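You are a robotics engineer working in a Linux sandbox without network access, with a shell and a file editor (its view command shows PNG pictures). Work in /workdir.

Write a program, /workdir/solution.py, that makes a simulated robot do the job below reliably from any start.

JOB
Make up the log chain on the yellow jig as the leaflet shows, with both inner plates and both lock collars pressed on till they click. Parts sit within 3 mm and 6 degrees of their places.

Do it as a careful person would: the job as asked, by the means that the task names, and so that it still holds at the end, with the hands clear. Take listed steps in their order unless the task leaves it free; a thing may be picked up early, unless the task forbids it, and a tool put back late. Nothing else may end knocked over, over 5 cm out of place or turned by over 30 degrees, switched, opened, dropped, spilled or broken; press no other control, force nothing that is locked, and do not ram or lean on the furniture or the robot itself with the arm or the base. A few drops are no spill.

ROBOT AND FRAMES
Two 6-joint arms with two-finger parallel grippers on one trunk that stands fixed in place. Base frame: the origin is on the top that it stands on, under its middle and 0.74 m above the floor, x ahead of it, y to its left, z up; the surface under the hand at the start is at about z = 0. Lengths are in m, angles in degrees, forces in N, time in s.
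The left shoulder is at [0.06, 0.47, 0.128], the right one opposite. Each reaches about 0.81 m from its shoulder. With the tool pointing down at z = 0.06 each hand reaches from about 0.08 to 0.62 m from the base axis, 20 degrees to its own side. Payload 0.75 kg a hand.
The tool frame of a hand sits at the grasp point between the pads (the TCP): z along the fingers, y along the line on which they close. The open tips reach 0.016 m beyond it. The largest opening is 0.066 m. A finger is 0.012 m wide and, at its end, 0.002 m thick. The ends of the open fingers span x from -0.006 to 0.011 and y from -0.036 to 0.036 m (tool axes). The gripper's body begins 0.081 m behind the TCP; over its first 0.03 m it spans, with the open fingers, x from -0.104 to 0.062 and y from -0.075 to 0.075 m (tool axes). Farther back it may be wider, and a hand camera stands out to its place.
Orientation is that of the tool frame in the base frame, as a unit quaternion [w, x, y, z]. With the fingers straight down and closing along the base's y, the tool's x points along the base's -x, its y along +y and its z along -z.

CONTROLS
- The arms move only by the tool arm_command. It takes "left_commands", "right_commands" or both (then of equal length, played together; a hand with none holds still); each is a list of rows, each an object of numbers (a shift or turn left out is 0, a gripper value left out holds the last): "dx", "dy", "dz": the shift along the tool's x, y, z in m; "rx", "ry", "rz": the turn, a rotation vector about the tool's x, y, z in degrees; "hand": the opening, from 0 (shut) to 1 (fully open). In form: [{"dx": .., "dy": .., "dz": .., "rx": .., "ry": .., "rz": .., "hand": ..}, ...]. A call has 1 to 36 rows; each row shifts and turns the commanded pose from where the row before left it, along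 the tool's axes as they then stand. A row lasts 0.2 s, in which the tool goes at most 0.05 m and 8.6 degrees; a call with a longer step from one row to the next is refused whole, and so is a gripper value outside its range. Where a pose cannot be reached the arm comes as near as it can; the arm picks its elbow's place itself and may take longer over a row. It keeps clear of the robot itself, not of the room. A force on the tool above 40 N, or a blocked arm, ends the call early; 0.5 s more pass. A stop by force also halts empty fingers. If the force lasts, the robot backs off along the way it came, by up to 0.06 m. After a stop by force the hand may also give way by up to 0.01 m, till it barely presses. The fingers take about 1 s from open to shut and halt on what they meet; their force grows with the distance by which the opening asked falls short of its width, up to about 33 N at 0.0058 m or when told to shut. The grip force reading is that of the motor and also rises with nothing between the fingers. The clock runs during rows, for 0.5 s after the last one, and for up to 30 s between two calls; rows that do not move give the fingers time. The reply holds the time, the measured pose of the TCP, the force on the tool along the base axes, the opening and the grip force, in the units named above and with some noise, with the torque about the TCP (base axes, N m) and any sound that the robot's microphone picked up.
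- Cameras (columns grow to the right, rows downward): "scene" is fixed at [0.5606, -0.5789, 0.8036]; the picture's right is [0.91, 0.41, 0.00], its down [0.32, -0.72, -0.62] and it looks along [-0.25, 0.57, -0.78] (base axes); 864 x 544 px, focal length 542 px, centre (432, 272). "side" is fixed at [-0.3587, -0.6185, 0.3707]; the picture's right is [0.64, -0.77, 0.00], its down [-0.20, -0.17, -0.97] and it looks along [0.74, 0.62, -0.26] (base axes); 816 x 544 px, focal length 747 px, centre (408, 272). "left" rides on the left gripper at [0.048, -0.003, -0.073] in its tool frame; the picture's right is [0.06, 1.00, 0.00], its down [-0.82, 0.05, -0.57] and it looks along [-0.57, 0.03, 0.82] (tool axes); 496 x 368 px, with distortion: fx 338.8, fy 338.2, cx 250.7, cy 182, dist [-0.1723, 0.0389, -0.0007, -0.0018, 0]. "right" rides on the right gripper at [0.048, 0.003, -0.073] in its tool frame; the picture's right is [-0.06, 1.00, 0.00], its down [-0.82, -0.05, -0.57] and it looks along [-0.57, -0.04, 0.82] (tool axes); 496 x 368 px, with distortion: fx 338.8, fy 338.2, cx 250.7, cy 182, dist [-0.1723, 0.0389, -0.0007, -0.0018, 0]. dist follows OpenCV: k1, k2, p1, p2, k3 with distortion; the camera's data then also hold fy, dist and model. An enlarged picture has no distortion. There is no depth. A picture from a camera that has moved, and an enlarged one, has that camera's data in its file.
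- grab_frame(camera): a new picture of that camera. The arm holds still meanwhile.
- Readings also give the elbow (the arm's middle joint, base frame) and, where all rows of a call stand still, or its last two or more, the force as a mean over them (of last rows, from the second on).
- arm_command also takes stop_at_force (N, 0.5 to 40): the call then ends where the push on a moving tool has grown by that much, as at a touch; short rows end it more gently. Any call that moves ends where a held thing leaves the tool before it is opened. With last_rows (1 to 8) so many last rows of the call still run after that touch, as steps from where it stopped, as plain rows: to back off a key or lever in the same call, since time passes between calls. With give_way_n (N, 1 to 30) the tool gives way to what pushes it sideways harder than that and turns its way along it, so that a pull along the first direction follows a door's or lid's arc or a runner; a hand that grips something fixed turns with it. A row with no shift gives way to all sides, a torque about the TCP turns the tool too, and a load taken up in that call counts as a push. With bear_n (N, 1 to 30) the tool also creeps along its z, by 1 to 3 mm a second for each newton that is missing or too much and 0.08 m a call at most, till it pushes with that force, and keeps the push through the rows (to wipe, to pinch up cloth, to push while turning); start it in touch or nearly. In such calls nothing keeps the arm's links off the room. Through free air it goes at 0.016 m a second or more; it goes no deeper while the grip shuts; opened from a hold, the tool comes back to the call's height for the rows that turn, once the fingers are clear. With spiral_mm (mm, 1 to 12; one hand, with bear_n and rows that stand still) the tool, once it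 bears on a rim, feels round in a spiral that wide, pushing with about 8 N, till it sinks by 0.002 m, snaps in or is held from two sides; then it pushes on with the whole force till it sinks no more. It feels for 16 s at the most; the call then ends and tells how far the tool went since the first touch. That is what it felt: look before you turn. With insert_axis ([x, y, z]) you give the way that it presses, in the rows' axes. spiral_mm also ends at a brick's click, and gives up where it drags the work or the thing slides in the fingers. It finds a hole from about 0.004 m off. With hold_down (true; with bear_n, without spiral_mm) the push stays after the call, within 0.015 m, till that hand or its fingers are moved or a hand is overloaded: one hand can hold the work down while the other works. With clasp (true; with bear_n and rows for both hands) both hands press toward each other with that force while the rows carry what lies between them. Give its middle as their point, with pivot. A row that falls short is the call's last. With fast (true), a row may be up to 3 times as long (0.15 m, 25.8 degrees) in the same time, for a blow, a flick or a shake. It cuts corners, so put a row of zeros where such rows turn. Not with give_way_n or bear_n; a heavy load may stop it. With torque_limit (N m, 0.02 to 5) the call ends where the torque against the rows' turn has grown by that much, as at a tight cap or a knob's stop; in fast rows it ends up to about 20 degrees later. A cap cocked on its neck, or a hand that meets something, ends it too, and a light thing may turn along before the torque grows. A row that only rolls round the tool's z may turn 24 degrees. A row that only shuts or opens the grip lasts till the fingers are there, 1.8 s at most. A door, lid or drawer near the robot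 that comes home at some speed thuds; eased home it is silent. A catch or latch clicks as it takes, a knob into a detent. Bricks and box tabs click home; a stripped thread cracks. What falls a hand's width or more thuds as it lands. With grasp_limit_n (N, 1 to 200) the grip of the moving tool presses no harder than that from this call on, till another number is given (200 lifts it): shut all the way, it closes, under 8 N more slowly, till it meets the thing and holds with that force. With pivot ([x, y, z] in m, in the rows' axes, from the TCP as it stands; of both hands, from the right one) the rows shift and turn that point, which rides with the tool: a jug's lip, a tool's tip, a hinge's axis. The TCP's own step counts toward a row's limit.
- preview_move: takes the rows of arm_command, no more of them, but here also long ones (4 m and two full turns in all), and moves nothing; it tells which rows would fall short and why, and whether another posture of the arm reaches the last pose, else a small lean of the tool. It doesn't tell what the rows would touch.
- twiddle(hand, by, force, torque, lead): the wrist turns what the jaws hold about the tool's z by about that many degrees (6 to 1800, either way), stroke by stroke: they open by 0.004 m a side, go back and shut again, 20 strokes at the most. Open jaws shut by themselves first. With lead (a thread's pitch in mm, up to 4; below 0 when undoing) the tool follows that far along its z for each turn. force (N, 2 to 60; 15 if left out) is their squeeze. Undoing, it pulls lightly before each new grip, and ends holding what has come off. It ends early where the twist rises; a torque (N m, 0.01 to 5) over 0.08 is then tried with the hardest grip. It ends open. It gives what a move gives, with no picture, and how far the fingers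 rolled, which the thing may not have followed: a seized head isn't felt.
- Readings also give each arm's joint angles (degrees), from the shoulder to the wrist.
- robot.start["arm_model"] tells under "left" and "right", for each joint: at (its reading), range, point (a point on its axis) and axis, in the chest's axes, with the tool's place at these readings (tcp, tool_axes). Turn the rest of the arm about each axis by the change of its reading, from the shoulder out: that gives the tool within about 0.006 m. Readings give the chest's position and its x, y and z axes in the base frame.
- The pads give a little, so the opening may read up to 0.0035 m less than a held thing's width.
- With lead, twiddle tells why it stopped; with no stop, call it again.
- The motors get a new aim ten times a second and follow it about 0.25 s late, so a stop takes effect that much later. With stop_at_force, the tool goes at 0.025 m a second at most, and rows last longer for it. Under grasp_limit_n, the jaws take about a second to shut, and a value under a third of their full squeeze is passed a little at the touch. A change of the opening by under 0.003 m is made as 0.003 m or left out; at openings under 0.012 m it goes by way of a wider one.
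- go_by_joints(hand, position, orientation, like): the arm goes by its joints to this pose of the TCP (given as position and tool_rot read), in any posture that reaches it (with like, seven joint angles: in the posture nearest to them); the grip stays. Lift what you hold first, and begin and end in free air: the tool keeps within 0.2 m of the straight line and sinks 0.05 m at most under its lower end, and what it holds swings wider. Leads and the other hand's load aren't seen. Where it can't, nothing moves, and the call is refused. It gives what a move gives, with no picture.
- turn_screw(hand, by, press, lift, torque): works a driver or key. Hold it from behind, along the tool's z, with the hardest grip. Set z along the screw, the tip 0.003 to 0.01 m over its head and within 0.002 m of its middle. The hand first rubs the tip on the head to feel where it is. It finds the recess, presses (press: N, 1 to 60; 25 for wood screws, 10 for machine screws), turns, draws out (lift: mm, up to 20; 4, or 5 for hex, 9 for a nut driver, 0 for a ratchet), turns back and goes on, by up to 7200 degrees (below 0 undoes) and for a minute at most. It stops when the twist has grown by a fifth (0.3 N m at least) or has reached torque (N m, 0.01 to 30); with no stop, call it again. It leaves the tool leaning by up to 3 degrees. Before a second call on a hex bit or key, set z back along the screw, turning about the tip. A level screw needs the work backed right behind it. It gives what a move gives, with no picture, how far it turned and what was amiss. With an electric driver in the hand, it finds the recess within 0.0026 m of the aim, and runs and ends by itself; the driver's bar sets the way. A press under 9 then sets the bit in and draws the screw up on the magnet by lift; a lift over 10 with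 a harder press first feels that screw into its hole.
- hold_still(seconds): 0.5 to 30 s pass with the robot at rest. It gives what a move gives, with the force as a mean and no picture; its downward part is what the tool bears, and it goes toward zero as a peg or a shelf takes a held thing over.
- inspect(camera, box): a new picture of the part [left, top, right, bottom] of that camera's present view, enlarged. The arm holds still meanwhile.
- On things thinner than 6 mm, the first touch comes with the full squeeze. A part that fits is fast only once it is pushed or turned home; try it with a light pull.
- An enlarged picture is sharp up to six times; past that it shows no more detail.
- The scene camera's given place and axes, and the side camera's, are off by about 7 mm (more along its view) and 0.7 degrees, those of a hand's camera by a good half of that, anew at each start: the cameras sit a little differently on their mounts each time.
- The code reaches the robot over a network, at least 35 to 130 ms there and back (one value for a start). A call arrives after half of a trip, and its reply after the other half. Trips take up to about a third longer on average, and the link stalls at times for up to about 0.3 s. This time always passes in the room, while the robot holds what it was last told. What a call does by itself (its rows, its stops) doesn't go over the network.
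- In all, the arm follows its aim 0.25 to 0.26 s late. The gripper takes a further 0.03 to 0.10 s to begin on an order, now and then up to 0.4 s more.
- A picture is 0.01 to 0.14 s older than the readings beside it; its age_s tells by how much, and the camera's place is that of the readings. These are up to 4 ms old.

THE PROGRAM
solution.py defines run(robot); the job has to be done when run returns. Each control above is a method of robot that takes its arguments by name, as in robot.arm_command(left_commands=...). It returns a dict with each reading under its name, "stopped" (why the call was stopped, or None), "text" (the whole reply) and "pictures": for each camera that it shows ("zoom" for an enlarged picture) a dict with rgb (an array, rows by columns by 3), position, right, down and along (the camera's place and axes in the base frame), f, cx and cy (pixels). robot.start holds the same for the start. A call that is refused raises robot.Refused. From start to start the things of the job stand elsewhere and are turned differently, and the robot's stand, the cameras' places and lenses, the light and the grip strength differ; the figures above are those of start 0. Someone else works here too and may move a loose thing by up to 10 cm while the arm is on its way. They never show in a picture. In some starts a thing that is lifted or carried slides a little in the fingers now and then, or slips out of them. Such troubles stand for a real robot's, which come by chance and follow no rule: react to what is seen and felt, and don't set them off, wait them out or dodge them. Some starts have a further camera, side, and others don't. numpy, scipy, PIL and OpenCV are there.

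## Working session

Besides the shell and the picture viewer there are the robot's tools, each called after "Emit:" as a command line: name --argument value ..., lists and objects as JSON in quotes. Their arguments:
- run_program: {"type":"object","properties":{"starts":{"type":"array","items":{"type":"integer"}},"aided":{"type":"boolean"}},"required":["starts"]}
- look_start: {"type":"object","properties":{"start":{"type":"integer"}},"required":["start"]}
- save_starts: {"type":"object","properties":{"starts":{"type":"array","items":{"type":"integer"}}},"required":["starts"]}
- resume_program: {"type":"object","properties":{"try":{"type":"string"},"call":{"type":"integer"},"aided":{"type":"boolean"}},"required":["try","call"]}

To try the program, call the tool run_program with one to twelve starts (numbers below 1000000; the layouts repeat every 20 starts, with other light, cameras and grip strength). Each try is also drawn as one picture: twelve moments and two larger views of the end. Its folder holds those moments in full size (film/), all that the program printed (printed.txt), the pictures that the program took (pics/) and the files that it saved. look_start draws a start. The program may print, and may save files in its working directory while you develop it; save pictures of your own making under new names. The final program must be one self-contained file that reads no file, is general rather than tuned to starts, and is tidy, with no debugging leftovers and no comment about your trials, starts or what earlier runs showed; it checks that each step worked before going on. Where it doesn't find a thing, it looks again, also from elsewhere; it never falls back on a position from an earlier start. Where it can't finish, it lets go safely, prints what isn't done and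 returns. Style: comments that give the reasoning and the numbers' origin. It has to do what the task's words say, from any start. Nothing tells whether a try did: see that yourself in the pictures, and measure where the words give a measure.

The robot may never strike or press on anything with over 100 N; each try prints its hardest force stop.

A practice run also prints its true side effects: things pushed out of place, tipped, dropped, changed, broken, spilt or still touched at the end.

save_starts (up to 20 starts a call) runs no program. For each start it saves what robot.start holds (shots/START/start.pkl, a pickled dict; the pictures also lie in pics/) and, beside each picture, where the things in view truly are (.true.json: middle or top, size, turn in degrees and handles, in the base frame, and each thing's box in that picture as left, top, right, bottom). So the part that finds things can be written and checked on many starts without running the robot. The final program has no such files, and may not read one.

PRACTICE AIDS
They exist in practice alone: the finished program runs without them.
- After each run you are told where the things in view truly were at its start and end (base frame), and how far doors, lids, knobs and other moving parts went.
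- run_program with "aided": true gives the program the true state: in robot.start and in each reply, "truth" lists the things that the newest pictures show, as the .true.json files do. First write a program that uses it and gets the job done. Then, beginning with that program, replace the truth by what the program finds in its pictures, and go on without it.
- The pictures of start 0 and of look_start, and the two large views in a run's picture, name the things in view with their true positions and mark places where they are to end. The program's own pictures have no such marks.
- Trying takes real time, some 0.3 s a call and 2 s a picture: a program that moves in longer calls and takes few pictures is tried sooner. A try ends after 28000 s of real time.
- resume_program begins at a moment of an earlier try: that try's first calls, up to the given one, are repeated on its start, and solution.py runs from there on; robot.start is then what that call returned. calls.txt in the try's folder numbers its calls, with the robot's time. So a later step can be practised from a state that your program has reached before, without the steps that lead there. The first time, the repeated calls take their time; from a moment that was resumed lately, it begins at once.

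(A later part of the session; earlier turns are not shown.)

```bash
cd /workdir && cat src/c_kin.py src/d_parts.py
```

```text
class Linkage:
    """One arm as its motors read it: waist, shoulder, elbow, forearm roll,
    wrist pitch and wrist roll, the last three meeting in one point."""

    MOVING = [0, 1, 3, 4, 5, 6]          # the robot lists a seventh, fixed joint
    AXES = np.array([Z, Y, Y, Z, Y, Z])

    def __init__(self, start, side):
        model = start["arm_model"][side]
        chest = pose(np.array(start["chest position"]) * 1000,
                     nearest_rotation(np.array(start["chest axes"]).T))
        points = carry(chest, np.array(model["point"])[self.MOVING] * 1000)
        axes = np.array(model["axis"])[self.MOVING] @ chest[:3, :3].T
        at = np.array(model["at"])[self.MOVING] * DEG
        tool = chest @ pose(np.array(model["tcp"]) * 1000,
                            nearest_rotation(np.array(model["tool_axes"]).T))
        self.shoulder, elbow, wrist = points[1], points[2], points[4]
        upper, fore = elbow - self.shoulder, wrist - elbow
        self.lengths = np.linalg.norm([upper, fore, tool[:3, 3] - wrist], axis=1)
        # Own angles: the heading of the arm's plane, then turns about the axes
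        # above, all zero with the arm stretched straight up.
        across = np.cross(Z, unit((wrist - self.shoulder) * [1, 1, 0]))
        own = np.array([Z, across, across, unit(fore), axes[4] * np.sign(axes[4] @ across), tool[:3, 2]])
        self.signs = np.sign(np.sum(own * axes, axis=1))
        self.zeros = self.solve(tool) - self.signs * at
        ends = self.zeros[:, None] + self.signs[:, None] * np.array(model["range"])[self.MOVING] * DEG
        self.low, self.high = ends.min(axis=1), ends.max(axis=1)

    def angles(self, readings):
        return self.zeros + self.signs * np.array(readings)[self.MOVING] * DEG

    def chain(self, q):
        """The tool's pose, and a point on and the direction of each joint's axis."""
        rotation, point = np.eye(3), self.shoulder
        points, axes = np.empty((6, 3)), np.empty((6, 3))
        for i, length in enumerate((0, self.lengths[0], self.lengths[1], 0, 0, self.lengths[2])):
            points[i], axes[i] = point, rotation @ self.AXES[i]
            rotation = rotation @ turn(self.AXES[i] * q[i])
            point = point + rotation[:, 2] * length
        return pose(point, rotation), points, axes

    def tool(self, q):
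        return self.chain(q)[0]

    def jacobian(self, q):
        tool, points, axes = self.chain(q)
        return np.vstack([np.cross(axes, tool[:3, 3] - points).T, axes.T])

    def solve(self, tool):
        """Joint angles (elbow up, wrist bent down) for a pose; None beyond reach."""
        a, b, c = self.lengths
        w = tool[:3, 3] - c * tool[:3, 2] - self.shoulder
        cosine = (w @ w - a * a - b * b) / (2 * a * b)
        if abs(cosine) > 1:
            return None
        elbow = math.acos(cosine)
        shoulder = math.atan2(math.hypot(w[0], w[1]), w[2]) - math.atan2(b * math.sin(elbow), a + b * cosine)
        r = (turn(Z * heading(w)) @ turn(Y * (shoulder + elbow))).T @ tool[:3, :3]
        return np.array([heading(w), shoulder, elbow, math.atan2(r[1, 2], r[0, 2]),
                         math.acos(np.clip(r[2, 2], -1, 1)), math.atan2(r[2, 1], -r[2, 0])])


# Sizes of the kit, measured in enlarged pictures. Each part's frame has its
# origin in the middle of its underside, x along its length and z up.
HALF_PITCH, PLATE_RADIUS, PLATE = 33.0, 15.8, 4.0
ENDS = (-HALF_PITCH, HALF_PITCH)
OUTLINE = stadium(HALF_PITCH, PLATE_RADIUS)
SPUR_TIP = 39.8
SPUR = np.array([[22, PLATE_RADIUS], [5, SPUR_TIP], [-5, SPUR_TIP], [-22, PLATE_RADIUS]])
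JIG_TOP, RIB_TOP, PAD_TOP, PEG_TOP, RAIL_TOP = 12.0, 15.7, 16.3, 42.6, 12.0
PIN_RADIUS, PIN_TOP, BUSH_RADIUS, BUSH_TOP = 5.45, 57.0, 8.2, 35.0
SHIM_TOP = 2.0


def plate_shape(bore=0):
    return Shape().slab(OUTLINE, 0, PLATE, [(x, 0, bore) for x in ENDS] if bore else ())


def link_shape(radius, top, bevel, bore=0):
    link = plate_shape(bore)
    for x in ENDS:
        link.turned(x, radius, PLATE, top, bevel, 0, bore, bevel)
    return link


def jig_shape():
    jig = Shape().slab(rectangle(-134.4, 134.4, -35.5, 35.5), 0, JIG_TOP)
    for side in (-1, 1):
        jig.slab(rectangle(side * 50.4, side * 119.5, -18.5, 18.5), JIG_TOP, PAD_TOP)
        jig.slab(rectangle(-41.5, 41.5, side * 17.3, side * 21.5), JIG_TOP, RIB_TOP)
        jig.turned(side * 3 * HALF_PITCH, 5.35, PAD_TOP, PEG_TOP, 2)
        for y in (-27, 27):
            jig.loop(circle(side * 125, y, 3.5), JIG_TOP + 1)
    return jig


def rails_shape(length, apart):
    rails = Shape()
    for y in (-apart / 2, apart / 2):
        rails.slab(rectangle(-length / 2, length / 2, y - 4, y + 4), 0, RAIL_TOP)
        for x in (5 - length / 2, length / 2 - 5):
            rails.loop(circle(x, y, 3.5), RAIL_TOP + 1)
    return rails


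def leaflet_shape():
    face = np.array([[0, -210, 0], [0, 210, 0], [193, 210, 265], [193, -210, 265], [0, -210, 0]], float)
    return Shape().solid(np.vstack([face[:4], face[2:4] * (1, 1, 0)])).edge(face)


def stand_shape():
    """A block that holds another job's tools upright: an arbor, a drill and a thumb screw."""
    stand = Shape().slab(rectangle(-20, 130, -20, 20), 0, 35).turned(110, 9, 35, 41, 0.5)
    stand.turned(0, 12, 35, 58, 0.5).turned(0, 16.5, 58, 63.5, 0.5).turned(0, 8, 63.5, 116, 0.5).loop(circle(0, 0, 4), 116)
    return stand.solid(np.vstack([raised(circle(60, 0, 3, 4), z) for z in (35, 114)]))


class Hold:
    """Two opposite sides of a part that the fingertips can pinch: the point midway between
    their top edges, how far apart and how high they are, and how unwelcome the hold is. Its axes
    are the part's, rolled about x. A round one can be pinched from any side, the others only along y."""

    def __init__(self, top, width, height, is_round=False, cost=0.0, roll=0):
        self.top, self.width, self.height = np.array(top, float), width, height
        self.is_round, self.cost = is_round, cost
        self.pose = pose(top, X * roll * DEG)


class Kind:
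    """A sort of thing to look for. `period` is the turn in degrees after which it looks the
    same (0 if round), and `face` holds points of its top, where its tint is judged. `leans` are turns
    about its x and y with which it often leans on something, `falls` further ones after a fall."""

    def __init__(self, name, count, shape, period, face=(), tint=None, holds=(), leans=(), falls=()):
        self.name, self.count, self.shape, self.period = name, count, shape, period
        self.face, self.tint, self.holds, self.leans, self.falls = np.array(face), tint, holds, leans, falls
        self.centre = (shape.corners.min(axis=0) + shape.corners.max(axis=0)) / 2 * Z
        self.radius = np.linalg.norm(shape.corners[:, :2], axis=1).max()
        self.holes = [(x, 0, 0) for x in (ENDS if period else (0,))]
        self.step = 1.25 if self.radius < 20 else 2.5 if self.radius < 100 else 3.5      # of the search's grid

    def turns(self):
        """The turns about its axis after which it fits the same place again."""
        return [pose(rotation=Z * yaw * DEG) for yaw in range(0, 360, self.period or 15)]

    def stances(self, fallen=False, yaws=None):
        """Poses over the origin in which it may rest: level, or leaning on a rail or the like.
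        One that has fallen may also lie on the jig, on the chain or on its side."""
        yaws = yaws or np.arange(0, self.period or 1, min(6, 120 * self.step / self.radius))
        heights = RESTS if fallen else RESTS[:2] if self.leans else RESTS[:1]
        found = [pose(Z * z, Z * yaw * DEG) for yaw in yaws for z in heights]
        for lean, yaw in itertools.product(self.leans + self.falls * fallen, yaws if self.period else range(0, 360, 20)):
            at = self.grounded(turn(Z * yaw * DEG) @ turn(np.array([*lean, 0]) * DEG))
            found += [lifted(at, z) for z in RESTS[:1 + fallen]]
        return found

    def grounded(self, rotation):
        """The pose over the origin in which it touches the table when turned so."""
        at = pose(-rotation @ self.centre, rotation)
        return lifted(at, -lowest([Body(self.shape, at)]))


def rolls(*degrees):
    return tuple((side * angle, 0) for angle in degrees for side in (-1, 1))


def slopes(*degrees):
    return tuple(lean[::-1] for lean in rolls(*degrees))


def ring_kind(name, count, tint, radius, height, bore, bevel, leans=(), falls=(25, 90)):
    return Kind(name, count, Shape().turned(0, radius, 0, height, bevel, bevel, bore, bevel), 0,
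                raised(circle(0, 0, (radius + bore) / 2, 16), height), tint,
                [Hold(Z * height, 2 * radius, height, is_round=True)], rolls(*leans)[::2], rolls(*falls)[::2])


def link_kind(name, count, radius, top, bevel, bore=0):
    """A link is taken by one of its pins or by its plate."""
    by_a_pin = [Hold((x, 0, top), 2 * radius, top - PLATE, is_round=True) for x in ENDS]
    return Kind(name, count, link_shape(radius, top, bevel, bore), 180, PLATE_FACE, STEEL, by_a_pin + PLATE_HOLDS,
                falls=slopes(10, 20) + rolls(12, 27, 101, 123))


# Tints against the wood (see View.tinted), each about twice as wide as what pictures show.
STEEL, BRASS = ((-0.3, 0.05), (-0.5, 0.05)), ((-0.12, 0.25), (0.06, 2))
PAPER = ((-0.3, -0.035), (-0.5, -0.1))
RED, BLUE = ((0.25, 2), (-0.4, 0.3)), ((-2, -0.22), (-2, -0.25))
PLATE_FACE = raised(np.array(list(itertools.product(np.linspace(-20, 20, 7), (-9, 0, 9)))), PLATE)
PLATE_HOLDS = [Hold((x, 0, PLATE), 2 * PLATE_RADIUS, PLATE) for x in (0, -10, 10, -20, 20)]
# The spur plate is taken from its back to the spur's tip, or else beside the spur.
SPUR_HOLDS = [Hold((0, (SPUR_TIP - PLATE_RADIUS) / 2, PLATE), SPUR_TIP + PLATE_RADIUS, PLATE),
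              *(Hold((x, 0, PLATE), 2 * PLATE_RADIUS, PLATE) for x in (-30, 30))]
# A plate that has fallen may stand on its long edge. Then it is taken by its faces.
BY_THE_FACES = [Hold((0, y, PLATE / 2), PLATE, 2 * PLATE_RADIUS, cost=2, roll=-90 * np.sign(y))
                for y in (-PLATE_RADIUS, PLATE_RADIUS, SPUR_TIP)]
# What a part may come to lie on: the table, the jig or a rail, a link's plate, the rollers, the bushes.
RESTS = (0, JIG_TOP, 18, 46, 53)

PIN_LINK = link_kind("pin link", 1, PIN_RADIUS, PIN_TOP, 1.5)
BUSH_LINK = link_kind("bush link", 2, BUSH_RADIUS, BUSH_TOP, 0.6, 5.9)
ROLLER = ring_kind("roller", 4, STEEL, 14, 26, 9, 1)
# With one end on a rail a plate slopes by up to 14 degrees, with one side on it by twice that.
INNER_PLATE = Kind("inner plate", 2, plate_shape(8.75), 180, PLATE_FACE, STEEL, PLATE_HOLDS + BY_THE_FACES[:2],
                   slopes(13) + rolls(27), slopes(26) + rolls(14, 42, 58, 74) + rolls(90)[1:])
SHIM = ring_kind("shim", 2, BRASS, 12.5, SHIM_TOP, 6, 0.6, leans=(18, 35, 52), falls=(68,))
SPUR_PLATE = Kind("spur plate", 1, plate_shape(5.9).slab(SPUR, 0, PLATE), 360, PLATE_FACE, RED,
                  SPUR_HOLDS + BY_THE_FACES[::2], slopes(13), slopes(26) + rolls(14, 27, 42, 58, 74) + rolls(90)[1:])
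COLLAR = ring_kind("lock collar", 2, BLUE, 10.6, 11, 5.8, 1)
PARTS = (PIN_LINK, BUSH_LINK, ROLLER, INNER_PLATE, SHIM, SPUR_PLATE, COLLAR)

JIG = jig_shape()
LEAFLET = Kind("leaflet", 2, leaflet_shape(), 360, [(3.5, y, 5) for y in range(-200, 201, 20)], PAPER)
FIXTURES = (LEAFLET, Kind("shim rails", 1, rails_shape(110, 15), 180),
            Kind("plate rails", 1, rails_shape(240, 66), 180), Kind("tool stand", 1, stand_shape(), 360))

PINCH = np.array([4.0, 0, 16])           # midway between the fingertips, in the tool frame
TIP_HALF_WIDTH, TIP_THICKNESS, OPENING = 5.0, 1.6, 66.0


@functools.lru_cache(maxsize=256)
def finger_shape(gap):
    """Both fingers in the tool frame: wedges, measured at the tip and 35 mm behind it."""
    tip = np.array([[9.1, 0, 16], [-1, 0, 16], [-1, TIP_THICKNESS, 16], [9.1, TIP_THICKNESS, 16]]) + Y * gap / 2
    middle = np.array([[15.7, 3.8, -19], [-13.8, 3.5, -19], [-14.3, 17, -19], [16, 17.3, -19]]) + Y * gap / 2
    fingers = Shape()
    for mirror in ((1, 1, 1), (1, -1, 1)):
        fingers.solid(np.vstack([tip, 2 * middle - tip]) * mirror).edge(np.vstack([tip, tip[:1]]) * mirror)
        for line in zip(tip * mirror, middle * mirror):
            fingers.edge(line)
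    return fingers


def fingertip_height(tool, gap):
    """How high the lowest inner corner of the fingertips is."""
    return carry(tool, PINCH)[2] - abs(tool[2, 0]) * TIP_HALF_WIDTH - abs(tool[2, 1]) * gap / 2


def palm_shape():
    """The gripper's body, as the robot's description gives it, and the camera's housing."""
    body = np.array(list(itertools.product(np.linspace(-104, 62, 7), np.linspace(-75, 75, 6), (-81, -140))))
    camera = np.array(list(itertools.product((30, 55, 80), (-25, 0, 25), (-62, -110))), float)
    return Shape().solid(body).solid(camera)


PALM = palm_shape()


def hand_at(tool, gap):
    return [Body(finger_shape(round(gap, 1)), tool), Body(PALM, tool)]


def block(outline, top):
    return Body(Shape().solid(np.vstack([raised(outline, z) for z in (0, top)])), pose())
```

```bash
cd /workdir && cat src/e_arm.py
```

```text
class Setback(Exception):
    """A step didn't go as it should; the caller looks again and retries."""


class Lost(Setback):
    """A part is nowhere to be seen."""


class Blocked(Setback):
    """There is no free way to a pose."""


def camera_pose(picture):
    axes = np.column_stack([picture["right"], picture["down"], picture["along"]])
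    return pose(np.array(picture["position"]) * 1000, nearest_rotation(axes))


def photograph(robot, camera, box, at, table):
    """An enlarged view of a box. Wood alone gives a grain of about 0.6; from 1 on the camera's
    own begins to drown the edges of dark parts, so up to four pictures are averaged."""
    def take():
        return robot.inspect(camera=camera, box=box.astype(int).ravel().tolist())["pictures"]["zoom"]

    first = take()
    more = [take()["rgb"] for _ in range(min(3, int((View(first, at).grain - 0.8) / 0.2)))]
    return View({**first, "rgb": np.mean([first["rgb"], *more], axis=0).round().astype(np.uint8)}, at, table)


def cautious(information, shift, degrees):
    """A fit's information, allowing for errors that the fit cannot know of."""
    return np.linalg.inv(4 * np.linalg.inv(information + sureness(100, 30)) + np.linalg.inv(sureness(shift, degrees)))


def eased(start, end, pace=6):
    """Values from start to end, a row each: at most `pace` apart, slowly at first and last."""
    if abs(end - start) < 0.1:
        return [end]
    speeds = np.r_[0.5, np.ones(int(abs(end - start) / pace) + 1), 0.5, 0.2]
    return start + (end - start) * np.cumsum(speeds) / speeds.sum()


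FOOT = 105                               # the radius of the plate that an arm stands on
RUN_UP = 24                              # mm above its goal from where an exact approach begins
LEANS = ((0, 0), (16, 0), (-16, 0), (0, 15), (0, -15), (32, 0), (-32, 0))


class Arm:
    """One arm with its hand camera. Poses are true ones over the table; joint
    angles are those that the motors read."""

    # What the readings leave out: where the arm's foot stands, an offset in each
    # joint (the waist's is part of the foot's) and how the camera sits on the hand.
    DOUBT = np.r_[40, 40, 8, np.array([0.7, 0.7, 5, 0.01, 1.2, 1.2, 4, 3, 2]) * DEG, [4] * 3, [0.4 * DEG] * 3]
    # The controller keeps the waist from turning over 76.5 degrees towards the trunk.
    INWARD = 74 * DEG
    # How far friction lets each joint trail its aim.
    FRICTION = np.array([0.25, 0.65, 0.35, 0.12, 0.15, 0.35]) * DEG
    # N mm for each radian that a joint is kept off its aim, from the readings when pressing on the table.
    STIFFNESS = np.array([3, 4.2, 2.9, 1.2, 1.2, 0.5]) * 1000 / DEG

    def __init__(self, robot, side):
        self.robot, self.side = robot, side
        self.outward = 1 if side == "left" else -1
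        self.linkage = Linkage(robot.start, side)
        self.take(robot.start)
        self.given_mount = inverse(self.linkage.tool(self.q)) @ camera_pose(robot.start["pictures"][side])
        self.sightings = []
        self.adopt(np.zeros(18))
        self.aim = self.q.copy()
        # In fine moves the aim is off by the sag, by the friction on the way down and by what experience adds.
        self.drag, self.bias = np.zeros(6), np.zeros(6)
        self.held, self.hold, self.in_hand = None, None, None     # a part, by what, and its pose in the tool frame
        self.misfits = 0                     # setbacks since it was taken
        self.table, self.parked, self.clicked, self.shaken = None, False, False, False
        # Room for the lag before each joint's end. The shoulder leans back little
        # farther than over its own foot, and the elbow is never straight.
        self.low, self.high = self.linkage.low + 4 * DEG, self.linkage.high - 3 * DEG
        self.low[1:5] = np.array([-14, 30, -75, 25]) * DEG
        self.high[3] = 75 * DEG
        self.low[0], self.high[0] = sorted((-self.outward * self.INWARD, self.outward * 45 * DEG))

    # ---- readings and calibration

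    def take(self, reply):
        """Joint angles from all readings: the tool's place is finer than the angles' 0.1 degrees."""
        def reading(name):
            return np.array(reply[f"{self.side}_{name}"])

        q = self.linkage.angles(reading("joint angles"))
        tool = self.linkage.tool(q)
        misses = np.r_[reading("position") * 1000 - tool[:3, 3],
                       turn_of(quaternion_matrix(reading("tool_rot")) @ tool[:3, :3].T), np.zeros(6)]
        noise = np.r_[[0.1] * 3, [0.08 * DEG] * 3, [0.05 * DEG] * 6]
        slopes = np.vstack([self.linkage.jacobian(q), np.eye(6)])
        self.q = q + np.linalg.lstsq(slopes / noise[:, None], misses / noise, rcond=None)[0]
        self.gap, self.squeeze = reading("gripper_width") * 1000, reading("grasp_force")
        self.force = reading("force")
        self.reply = reply

    def adopt(self, errors):
        self.errors = errors
        shoulder = pose(self.linkage.shoulder)
        self.foot = shoulder @ pose(errors[:3], errors[3:6]) @ inverse(shoulder)
        self.offsets = errors[6:12]
        self.mount = self.given_mount @ pose(errors[12:15], errors[15:])

    def tool(self, q=None):
        return self.foot @ self.linkage.tool((self.q if q is None else q) + self.offsets)

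    def joints(self, tool):
        """The joint angles for a pose of the tool, or None if it can't be had."""
        q = self.linkage.solve(inverse(self.foot) @ tool)
        if q is None:
            return None
        return q - self.offsets if self.allows(q - self.offsets) else None

    def allows(self, q, slack=0):
        """A wall may stand right beside the foot. The upper arm, leaning back towards it, keeps 25 mm off."""
        overhang = self.linkage.lengths[0] * math.sin(self.linkage.zeros[1] - q[1] - slack / 3) * math.sin(-self.outward * q[0])
        return overhang < FOOT - 25 and np.all(q > self.low - slack) and np.all(q < self.high + slack)

    def misses(self, errors):
        """How far from their known poses the things were seen, in standard deviations."""
        self.adopt(errors)
        return np.array([root @ six((inverse(jig.pose) @ self.tool(q) if jig else np.eye(4)) @ self.mount @ seen)
                         for q, jig, seen, root in self.sightings])

    def learn(self, view, seen_at, information, jig=None):
        """Refit the errors with one more sighting: of the jig or, without one, of
        the fingers, whose frame is the tool's."""
        trust = cautious(information, 0.5, 0.12) if jig else cautious(information, 0.1, 0.3)
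        self.sightings.append((self.q, jig, inverse(view.pose) @ seen_at, np.linalg.cholesky(trust).T))
        self.calibrate()

    def calibrate(self):
        errors = self.errors
        for _ in range(4):
            now = self.misses(errors)
            slopes = np.stack([self.misses(errors + step) - now
                               for step in np.diag(self.DOUBT) * 1e-3], axis=-1) * 1e3
            weight = 1 / np.sqrt(1 + np.sum(now ** 2, axis=1) / 30)
            slopes = np.vstack([(slopes * weight[:, None, None]).reshape(-1, 18), np.eye(18)])
            misses = np.r_[(now * weight[:, None]).ravel(), errors / self.DOUBT]
            errors = errors - np.linalg.lstsq(slopes, misses, rcond=None)[0] * self.DOUBT
        self.adopt(errors)

    # ---- pictures

    def look(self, points=None):
        """A picture, enlarged to take in the given points."""
        box = np.array([[0, 0], [496, 368]])
        if points is not None:
            local = carry(inverse(self.tool() @ self.mount), points)
            flat = local[:, :2] / np.maximum(local[:, 2:], 1)
            # The lens draws a point at radius r in by about 1 / (1 + 0.17 r^2).
            pixels = flat / (1 + 0.17 * np.minimum(np.sum(flat ** 2, axis=1, keepdims=True), 1.5)) * 338 + (250, 183)
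            box = np.array([np.clip(pixels.min(axis=0) - 10, 0, box[1] - 90), np.clip(pixels.max(axis=0) + 10, 90, box[1])])
        view = photograph(self.robot, self.side, box, self.tool() @ self.mount, self.table)
        view.blinds = hand_at(self.tool(), self.gap)[:1]
        return view

    # ---- motion

    def sag(self, q):
        """The aim that makes up for the arm's weight: about 1.25 degrees in the
        shoulder at half a metre's reach, and 0.6 in the elbow under a level forearm."""
        fore = math.sin(q[1] + q[2])
        return np.array([0, -0.75 * (math.sin(q[1]) + fore), -0.6 * fore, 0, 0, 0]) * DEG

    def command(self, rows, **how):
        try:
            self.take(self.robot.arm_command(**{self.side + "_commands": rows}, **how))
        except self.robot.Refused as refusal:
            self.regain_aim()
            raise Setback(f"a move was refused: {refusal}")
        self.parked = False
        self.clicked |= any(sound in str(self.reply.get("heard")) for sound in ("snap", "click"))
        trouble = self.reply["stopped"] or next(
            (line for line in self.reply["text"].splitlines() if "out of reach" in line or "leant on" in line), None)
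        if trouble:
            self.regain_aim()
            self.shaken = True
            raise Setback(trouble)

    def send(self, aims, gap=None):
        """One row for each aim, or more where a row would be too long."""
        rows, last = [], self.aim
        for aim in aims:
            step = six(inverse(self.linkage.tool(last)) @ self.linkage.tool(aim))
            count = 1 + int(max(np.linalg.norm(step[:3]) / 46, np.linalg.norm(step[3:]) / (8.2 * DEG)))
            tools = [self.linkage.tool(q) for q in np.linspace(last, aim, count + 1)]
            for before, after in zip(tools, tools[1:]):
                step = six(inverse(before) @ after) / np.repeat((1000, DEG), 3)
                rows.append(dict(zip(("dx", "dy", "dz", "rx", "ry", "rz"), step.tolist())))
            last = aim
        if gap is not None:
            rows[0]["hand"] = min(gap / OPENING, 1)
        for i in range(0, len(rows), 36):
            self.command(rows[i:i + 36])
        self.aim = last

    def set_gap(self, gap):
        """Open or shut the fingers. The second row covers the gripper's late start."""
        self.command([{"hand": min(gap / OPENING, 1)}, {}])

    def regain_aim(self):
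        """Rows are steps from the commanded pose, which is unknown at first and
        after a stop; a move by joints to where the tool is sets it anew."""
        self.aim = self.q + self.sag(self.q)
        tool = self.linkage.tool(self.aim)
        vector = turn_of(tool)
        angle = np.linalg.norm(vector)
        try:
            self.take(self.robot.go_by_joints(
                hand=self.side, position=(tool[:3, 3] / 1000).tolist(), like=list(self.reply[self.side + "_joint angles"]),
                orientation=[math.cos(angle / 2), *(unit(vector) * math.sin(angle / 2)).tolist()]))
        except self.robot.Refused:
            self.aim = self.q.copy()

    def reachable(self, tool):
        """Like joints(), without the margins kept in planning."""
        q = self.linkage.solve(inverse(self.foot) @ tool)
        if q is None or q[2] - self.offsets[2] < 24 * DEG:           # the controller stops the elbow at 19
            raise Setback("a pose was out of reach")
        return q - self.offsets

    def aims(self, tools, rising=False):
        """The aims that lead the tool through these poses. On the way up the
        pitching joints trail on their other side, and the rest stand still."""
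        drag = self.drag * (0, -1, -1, 0, -1, 0) if rising else self.drag
        return [q + self.sag(q) + drag + self.bias for q in map(self.reachable, tools)]

    def bodies(self, q=None, gap=None):
        """The hand and what it holds."""
        tool = self.tool(q)
        held = [Body(self.held.shape, tool @ self.in_hand)] if self.held else []
        return hand_at(tool, self.gap if gap is None else gap) + held

    def has_dropped(self):
        """The pads give by up to 3.5 mm; if the fingers have shut farther, they have lost their hold."""
        return self.held is not None and self.gap < self.hold.width - 5

    def above(self, q, height):
        """Joint angles that put the lowest point of hand and load so high, as
        nearly straight above where q has them as the arm can."""
        tool = self.tool(q)
        rise = height - lowest(self.bodies(q))
        outward = unit((tool[:3, 3] - self.linkage.shoulder) * (1, 1, 0))
        for shift in sorted(range(-120, 130, 6), key=abs) if rise > 1 else ():
            higher = self.joints(pose(Z * rise + outward * shift) @ tool)
            if higher is not None:
                return higher
        return q

    def travel(self, goal, room, gap=None, floor=20):
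        """Go to these joint angles by the lowest arch that clears everything, if
        need be drawing the hand in or swinging it away from the trunk or the wall on the way."""
        least = min(lowest(self.bodies(q)) for q in (self.q, goal))
        widest = max(self.gap, gap or 0)
        detours = [np.array([swing * self.outward, -tuck, 1.2 * tuck, 0, -0.2 * tuck, 0]) * DEG
                   for tuck, swing in ((0, 0), (15, 0), (0, 15), (0, -15), (30, 0), (15, 30), (0, -30))]
        for detour, height in itertools.product(detours, np.arange(max(least, floor), 300, 12)):
            ends = [self.above(q, height) for q in (self.q, goal)]
            # The wrist does its rolling in the middle, where there is the most room.
            middle = [np.r_[(np.mean(ends, axis=0) + detour)[:5], end[5]] for end in ends] if detour.any() else []
            if self.is_free([ends[0], *middle, ends[1]], room, widest):
                self.glide([self.q, ends[0], *middle, ends[1], goal], gap)
                # An aim that was set while something pushed on the arm is set once more in free air.
                if self.shaken:
                    self.shaken = False
                    self.regain_aim()
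                return
        raise Blocked("there is no free way")

    def is_free(self, corners, room, gap):
        """Under way the tool may be 14 mm off its path; near the path's ends, where it is slow, less."""
        path = np.vstack([np.linspace(start, end, 2 + int(np.abs(end - start).max() / (2 * DEG)))
                          for start, end in zip(corners, corners[1:])])
        places = np.array([self.tool(q)[:3, 3] for q in path])
        needed = np.minimum(*[room.clearance(self.bodies(path[i], gap)) - 2 + 0.5 * np.linalg.norm(places - places[i], axis=1)
                              for i in (0, -1)])
        return all(room.clearance(self.bodies(q, gap), 14) >= min(need, 14) and self.allows(q, 3 * DEG)
                   for q, need in zip(path[1:], needed[1:]))

    def glide(self, corners, gap=None):
        """Run along a polyline of joint angles, easing in and out and slowing at its corners."""
        aims = []
        for start, end in zip(corners, corners[1:]):
            step = six(inverse(self.linkage.tool(start)) @ self.linkage.tool(end))
            rows = max(np.linalg.norm(step[:3]) / 42, np.linalg.norm(step[3:]) / (7.6 * DEG), abs(end[5] - start[5]) / (9 * DEG))
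            if rows > 0.05:
                speeds = np.r_[0.4, np.ones(math.ceil(rows - 0.5)), 0.4]
                aims += [q + self.sag(q) for q in start + np.outer(np.cumsum(speeds) / speeds.sum(), end - start)]
        self.send(aims + [corners[-1] + self.sag(corners[-1])], gap)
        self.bias = np.zeros(6)

    def miss(self, goal, points):
        """How far sideways these points of the tool frame are from where the goal would put them."""
        return np.linalg.norm((carry(self.tool(), points) - carry(goal, points))[:, :2], axis=1).max()

    def settle(self, goal, points, tolerance, tries=5, shaft=0):
        """Bring the tool nearer to a pose than friction lets it stop by itself. Coming
        always from above and from the same side, each joint lags by the same amount,
        which the next try makes up for. The last `shaft` mm are straight down."""
        outward = (goal[:3, 3] - self.linkage.shoulder) * (1, 1, 0)
        # The waist sticks within 0.3 degrees and the shoulder within up to 1 (9 mm), either way.
        away = Z * RUN_UP + np.cross(Z, outward) * 1.1 * DEG
        up = [pose(Z * shaft + away * share) @ goal for share in (0, 0.5, 1)[0 if shaft else 1:]]
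        down = [pose(Z * shaft + away * share) @ goal for share in (0.75, 0.45, 0.22, 0.08, 0)]
        down += [lifted(goal, height) for height in eased(shaft, 0)]
        q = self.reachable(goal)
        self.drag = self.FRICTION * np.tanh((q - self.reachable(up[-1])) / (0.3 * DEG))
        for attempt in range(tries):
            self.send(self.aims(up, rising=True) + self.aims(down))
            miss, high = self.miss(goal, points), self.tool()[2, 3] - goal[2, 3]
            good = miss < tolerance + 0.1 * attempt and abs(high) < 2
            if not good or tries == 1:
                # A small miss is partly chance. No joint needs over 2 degrees unless something is in the way.
                self.bias = np.clip(self.bias + (q - self.q) * (1 if miss > 1.5 else 0.7), -2 * DEG, 2 * DEG)
            if good:
                break
        return miss

    def lower(self, start, goal):
        """Go straight down from start to goal and return how short it has stayed."""
        self.send(self.aims(lifted(goal, height) for height in eased(start[2, 3] - goal[2, 3], 0)))
        # A shoulder that reverses on the way sticks for up to 15 mm. Free air reads under 4 N.
        for _ in range(5):
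            if self.short_of(goal) < 2 or self.force[2] > 4:
                break
            self.bias += (self.reachable(goal) - self.q) * (0, 1, 1, 0, 1, 0) * min(1, 5 / self.short_of(goal))
            self.send(self.aims([goal]))
        # The rest is tried by aiming deeper, till a push stands out from the friction.
        for deeper in (1, 2, 3):
            if self.short_of(goal) < 0.5 or self.force[2] > 8:
                break
            self.send(self.aims([lifted(goal, -deeper)]))
        return self.short_of(goal)

    def short_of(self, goal):
        return self.tool()[2, 3] - goal[2, 3]

    def pushing(self, force):
        """What to add to an aim for the fingertips to push with this force. Just aiming
        farther would bend the softest joints, and so push in another direction."""
        tool, points, axes = self.linkage.chain(self.q + self.offsets)
        return np.cross(axes, carry(tool, PINCH) - points) @ force / self.STIFFNESS

    def press(self, goal):
        """Push down ever harder until a click is heard. The reading grows by up to 5 N a step
        and the controller stops the arm at 40 N, so the last step begins under 34 N."""
        aim = self.aims([goal])[0]
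        for force in range(9, 40, 3):
            if not self.clicked and self.force[2] < 34:
                self.send([aim + self.pushing(-Z * force)])

    def wiggle(self, goal, radius, push=0):
        """Circle round a pose and come back to it, so that a bevel finds its hole. The joints' friction
        swallows about 1.5 mm of the radius, and a sideways push of 2 N or so makes up for the part's."""
        ring = [turn(Z * 40 * DEG * i) @ X * radius * share for i, share in enumerate(np.r_[0.5, np.ones(10), 0.6, 0.3, 0])]
        aims = self.aims(pose(shift) @ goal for shift in ring)
        self.send([aim - self.drag * (1, 0, 0, 1, 1, 1) + self.pushing(shift / 2 - Z * push) for aim, shift in zip(aims, ring)])

    def wipe(self, shift, height):
        """Draw along what the fingertips rest on, bearing on it as it sinks, and come up by so much."""
        def rows(way, count):
            return [dict(zip(("dx", "dy", "dz"), (way @ self.tool()[:3, :3] / count / 1000).tolist()))] * count

        self.command([{}] * 3 + rows(shift, math.ceil(np.linalg.norm(shift) / 2.5)), bear_n=5)
        self.command(rows(Z * height, math.ceil(height / 12)))
        self.regain_aim()

    def rise(self, height):
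        """Go straight up from where the tool is or, at the end of the arm's reach, as straight as it can."""
        start = self.tool()
        try:
            aims = self.aims((lifted(start, height - rest) for rest in eased(height, 0, 12)), rising=True)
        except Setback:
            return self.glide([self.q, self.above(self.q, lowest(self.bodies()) + height)])
        self.send(aims)

    def stations(self, point, distance, sight):
        """Joint angles from which the camera sees a point so far away, `sight`
        degrees from the tool's axis (the fingertips are at 26), and the tool's lean."""
        ray = turn(-Y * sight * DEG) @ Z
        for (pitch, roll), yaw in itertools.product(LEANS, range(0, 360, 20)):
            rotation = turn(Z * yaw * DEG) @ DOWN @ turn(np.array([roll, pitch, 0]) * DEG)
            q = self.joints(pose(point - rotation @ (self.mount[:3, 3] + ray * distance), rotation))
            if q is not None:
                yield q, (pitch, roll)
```

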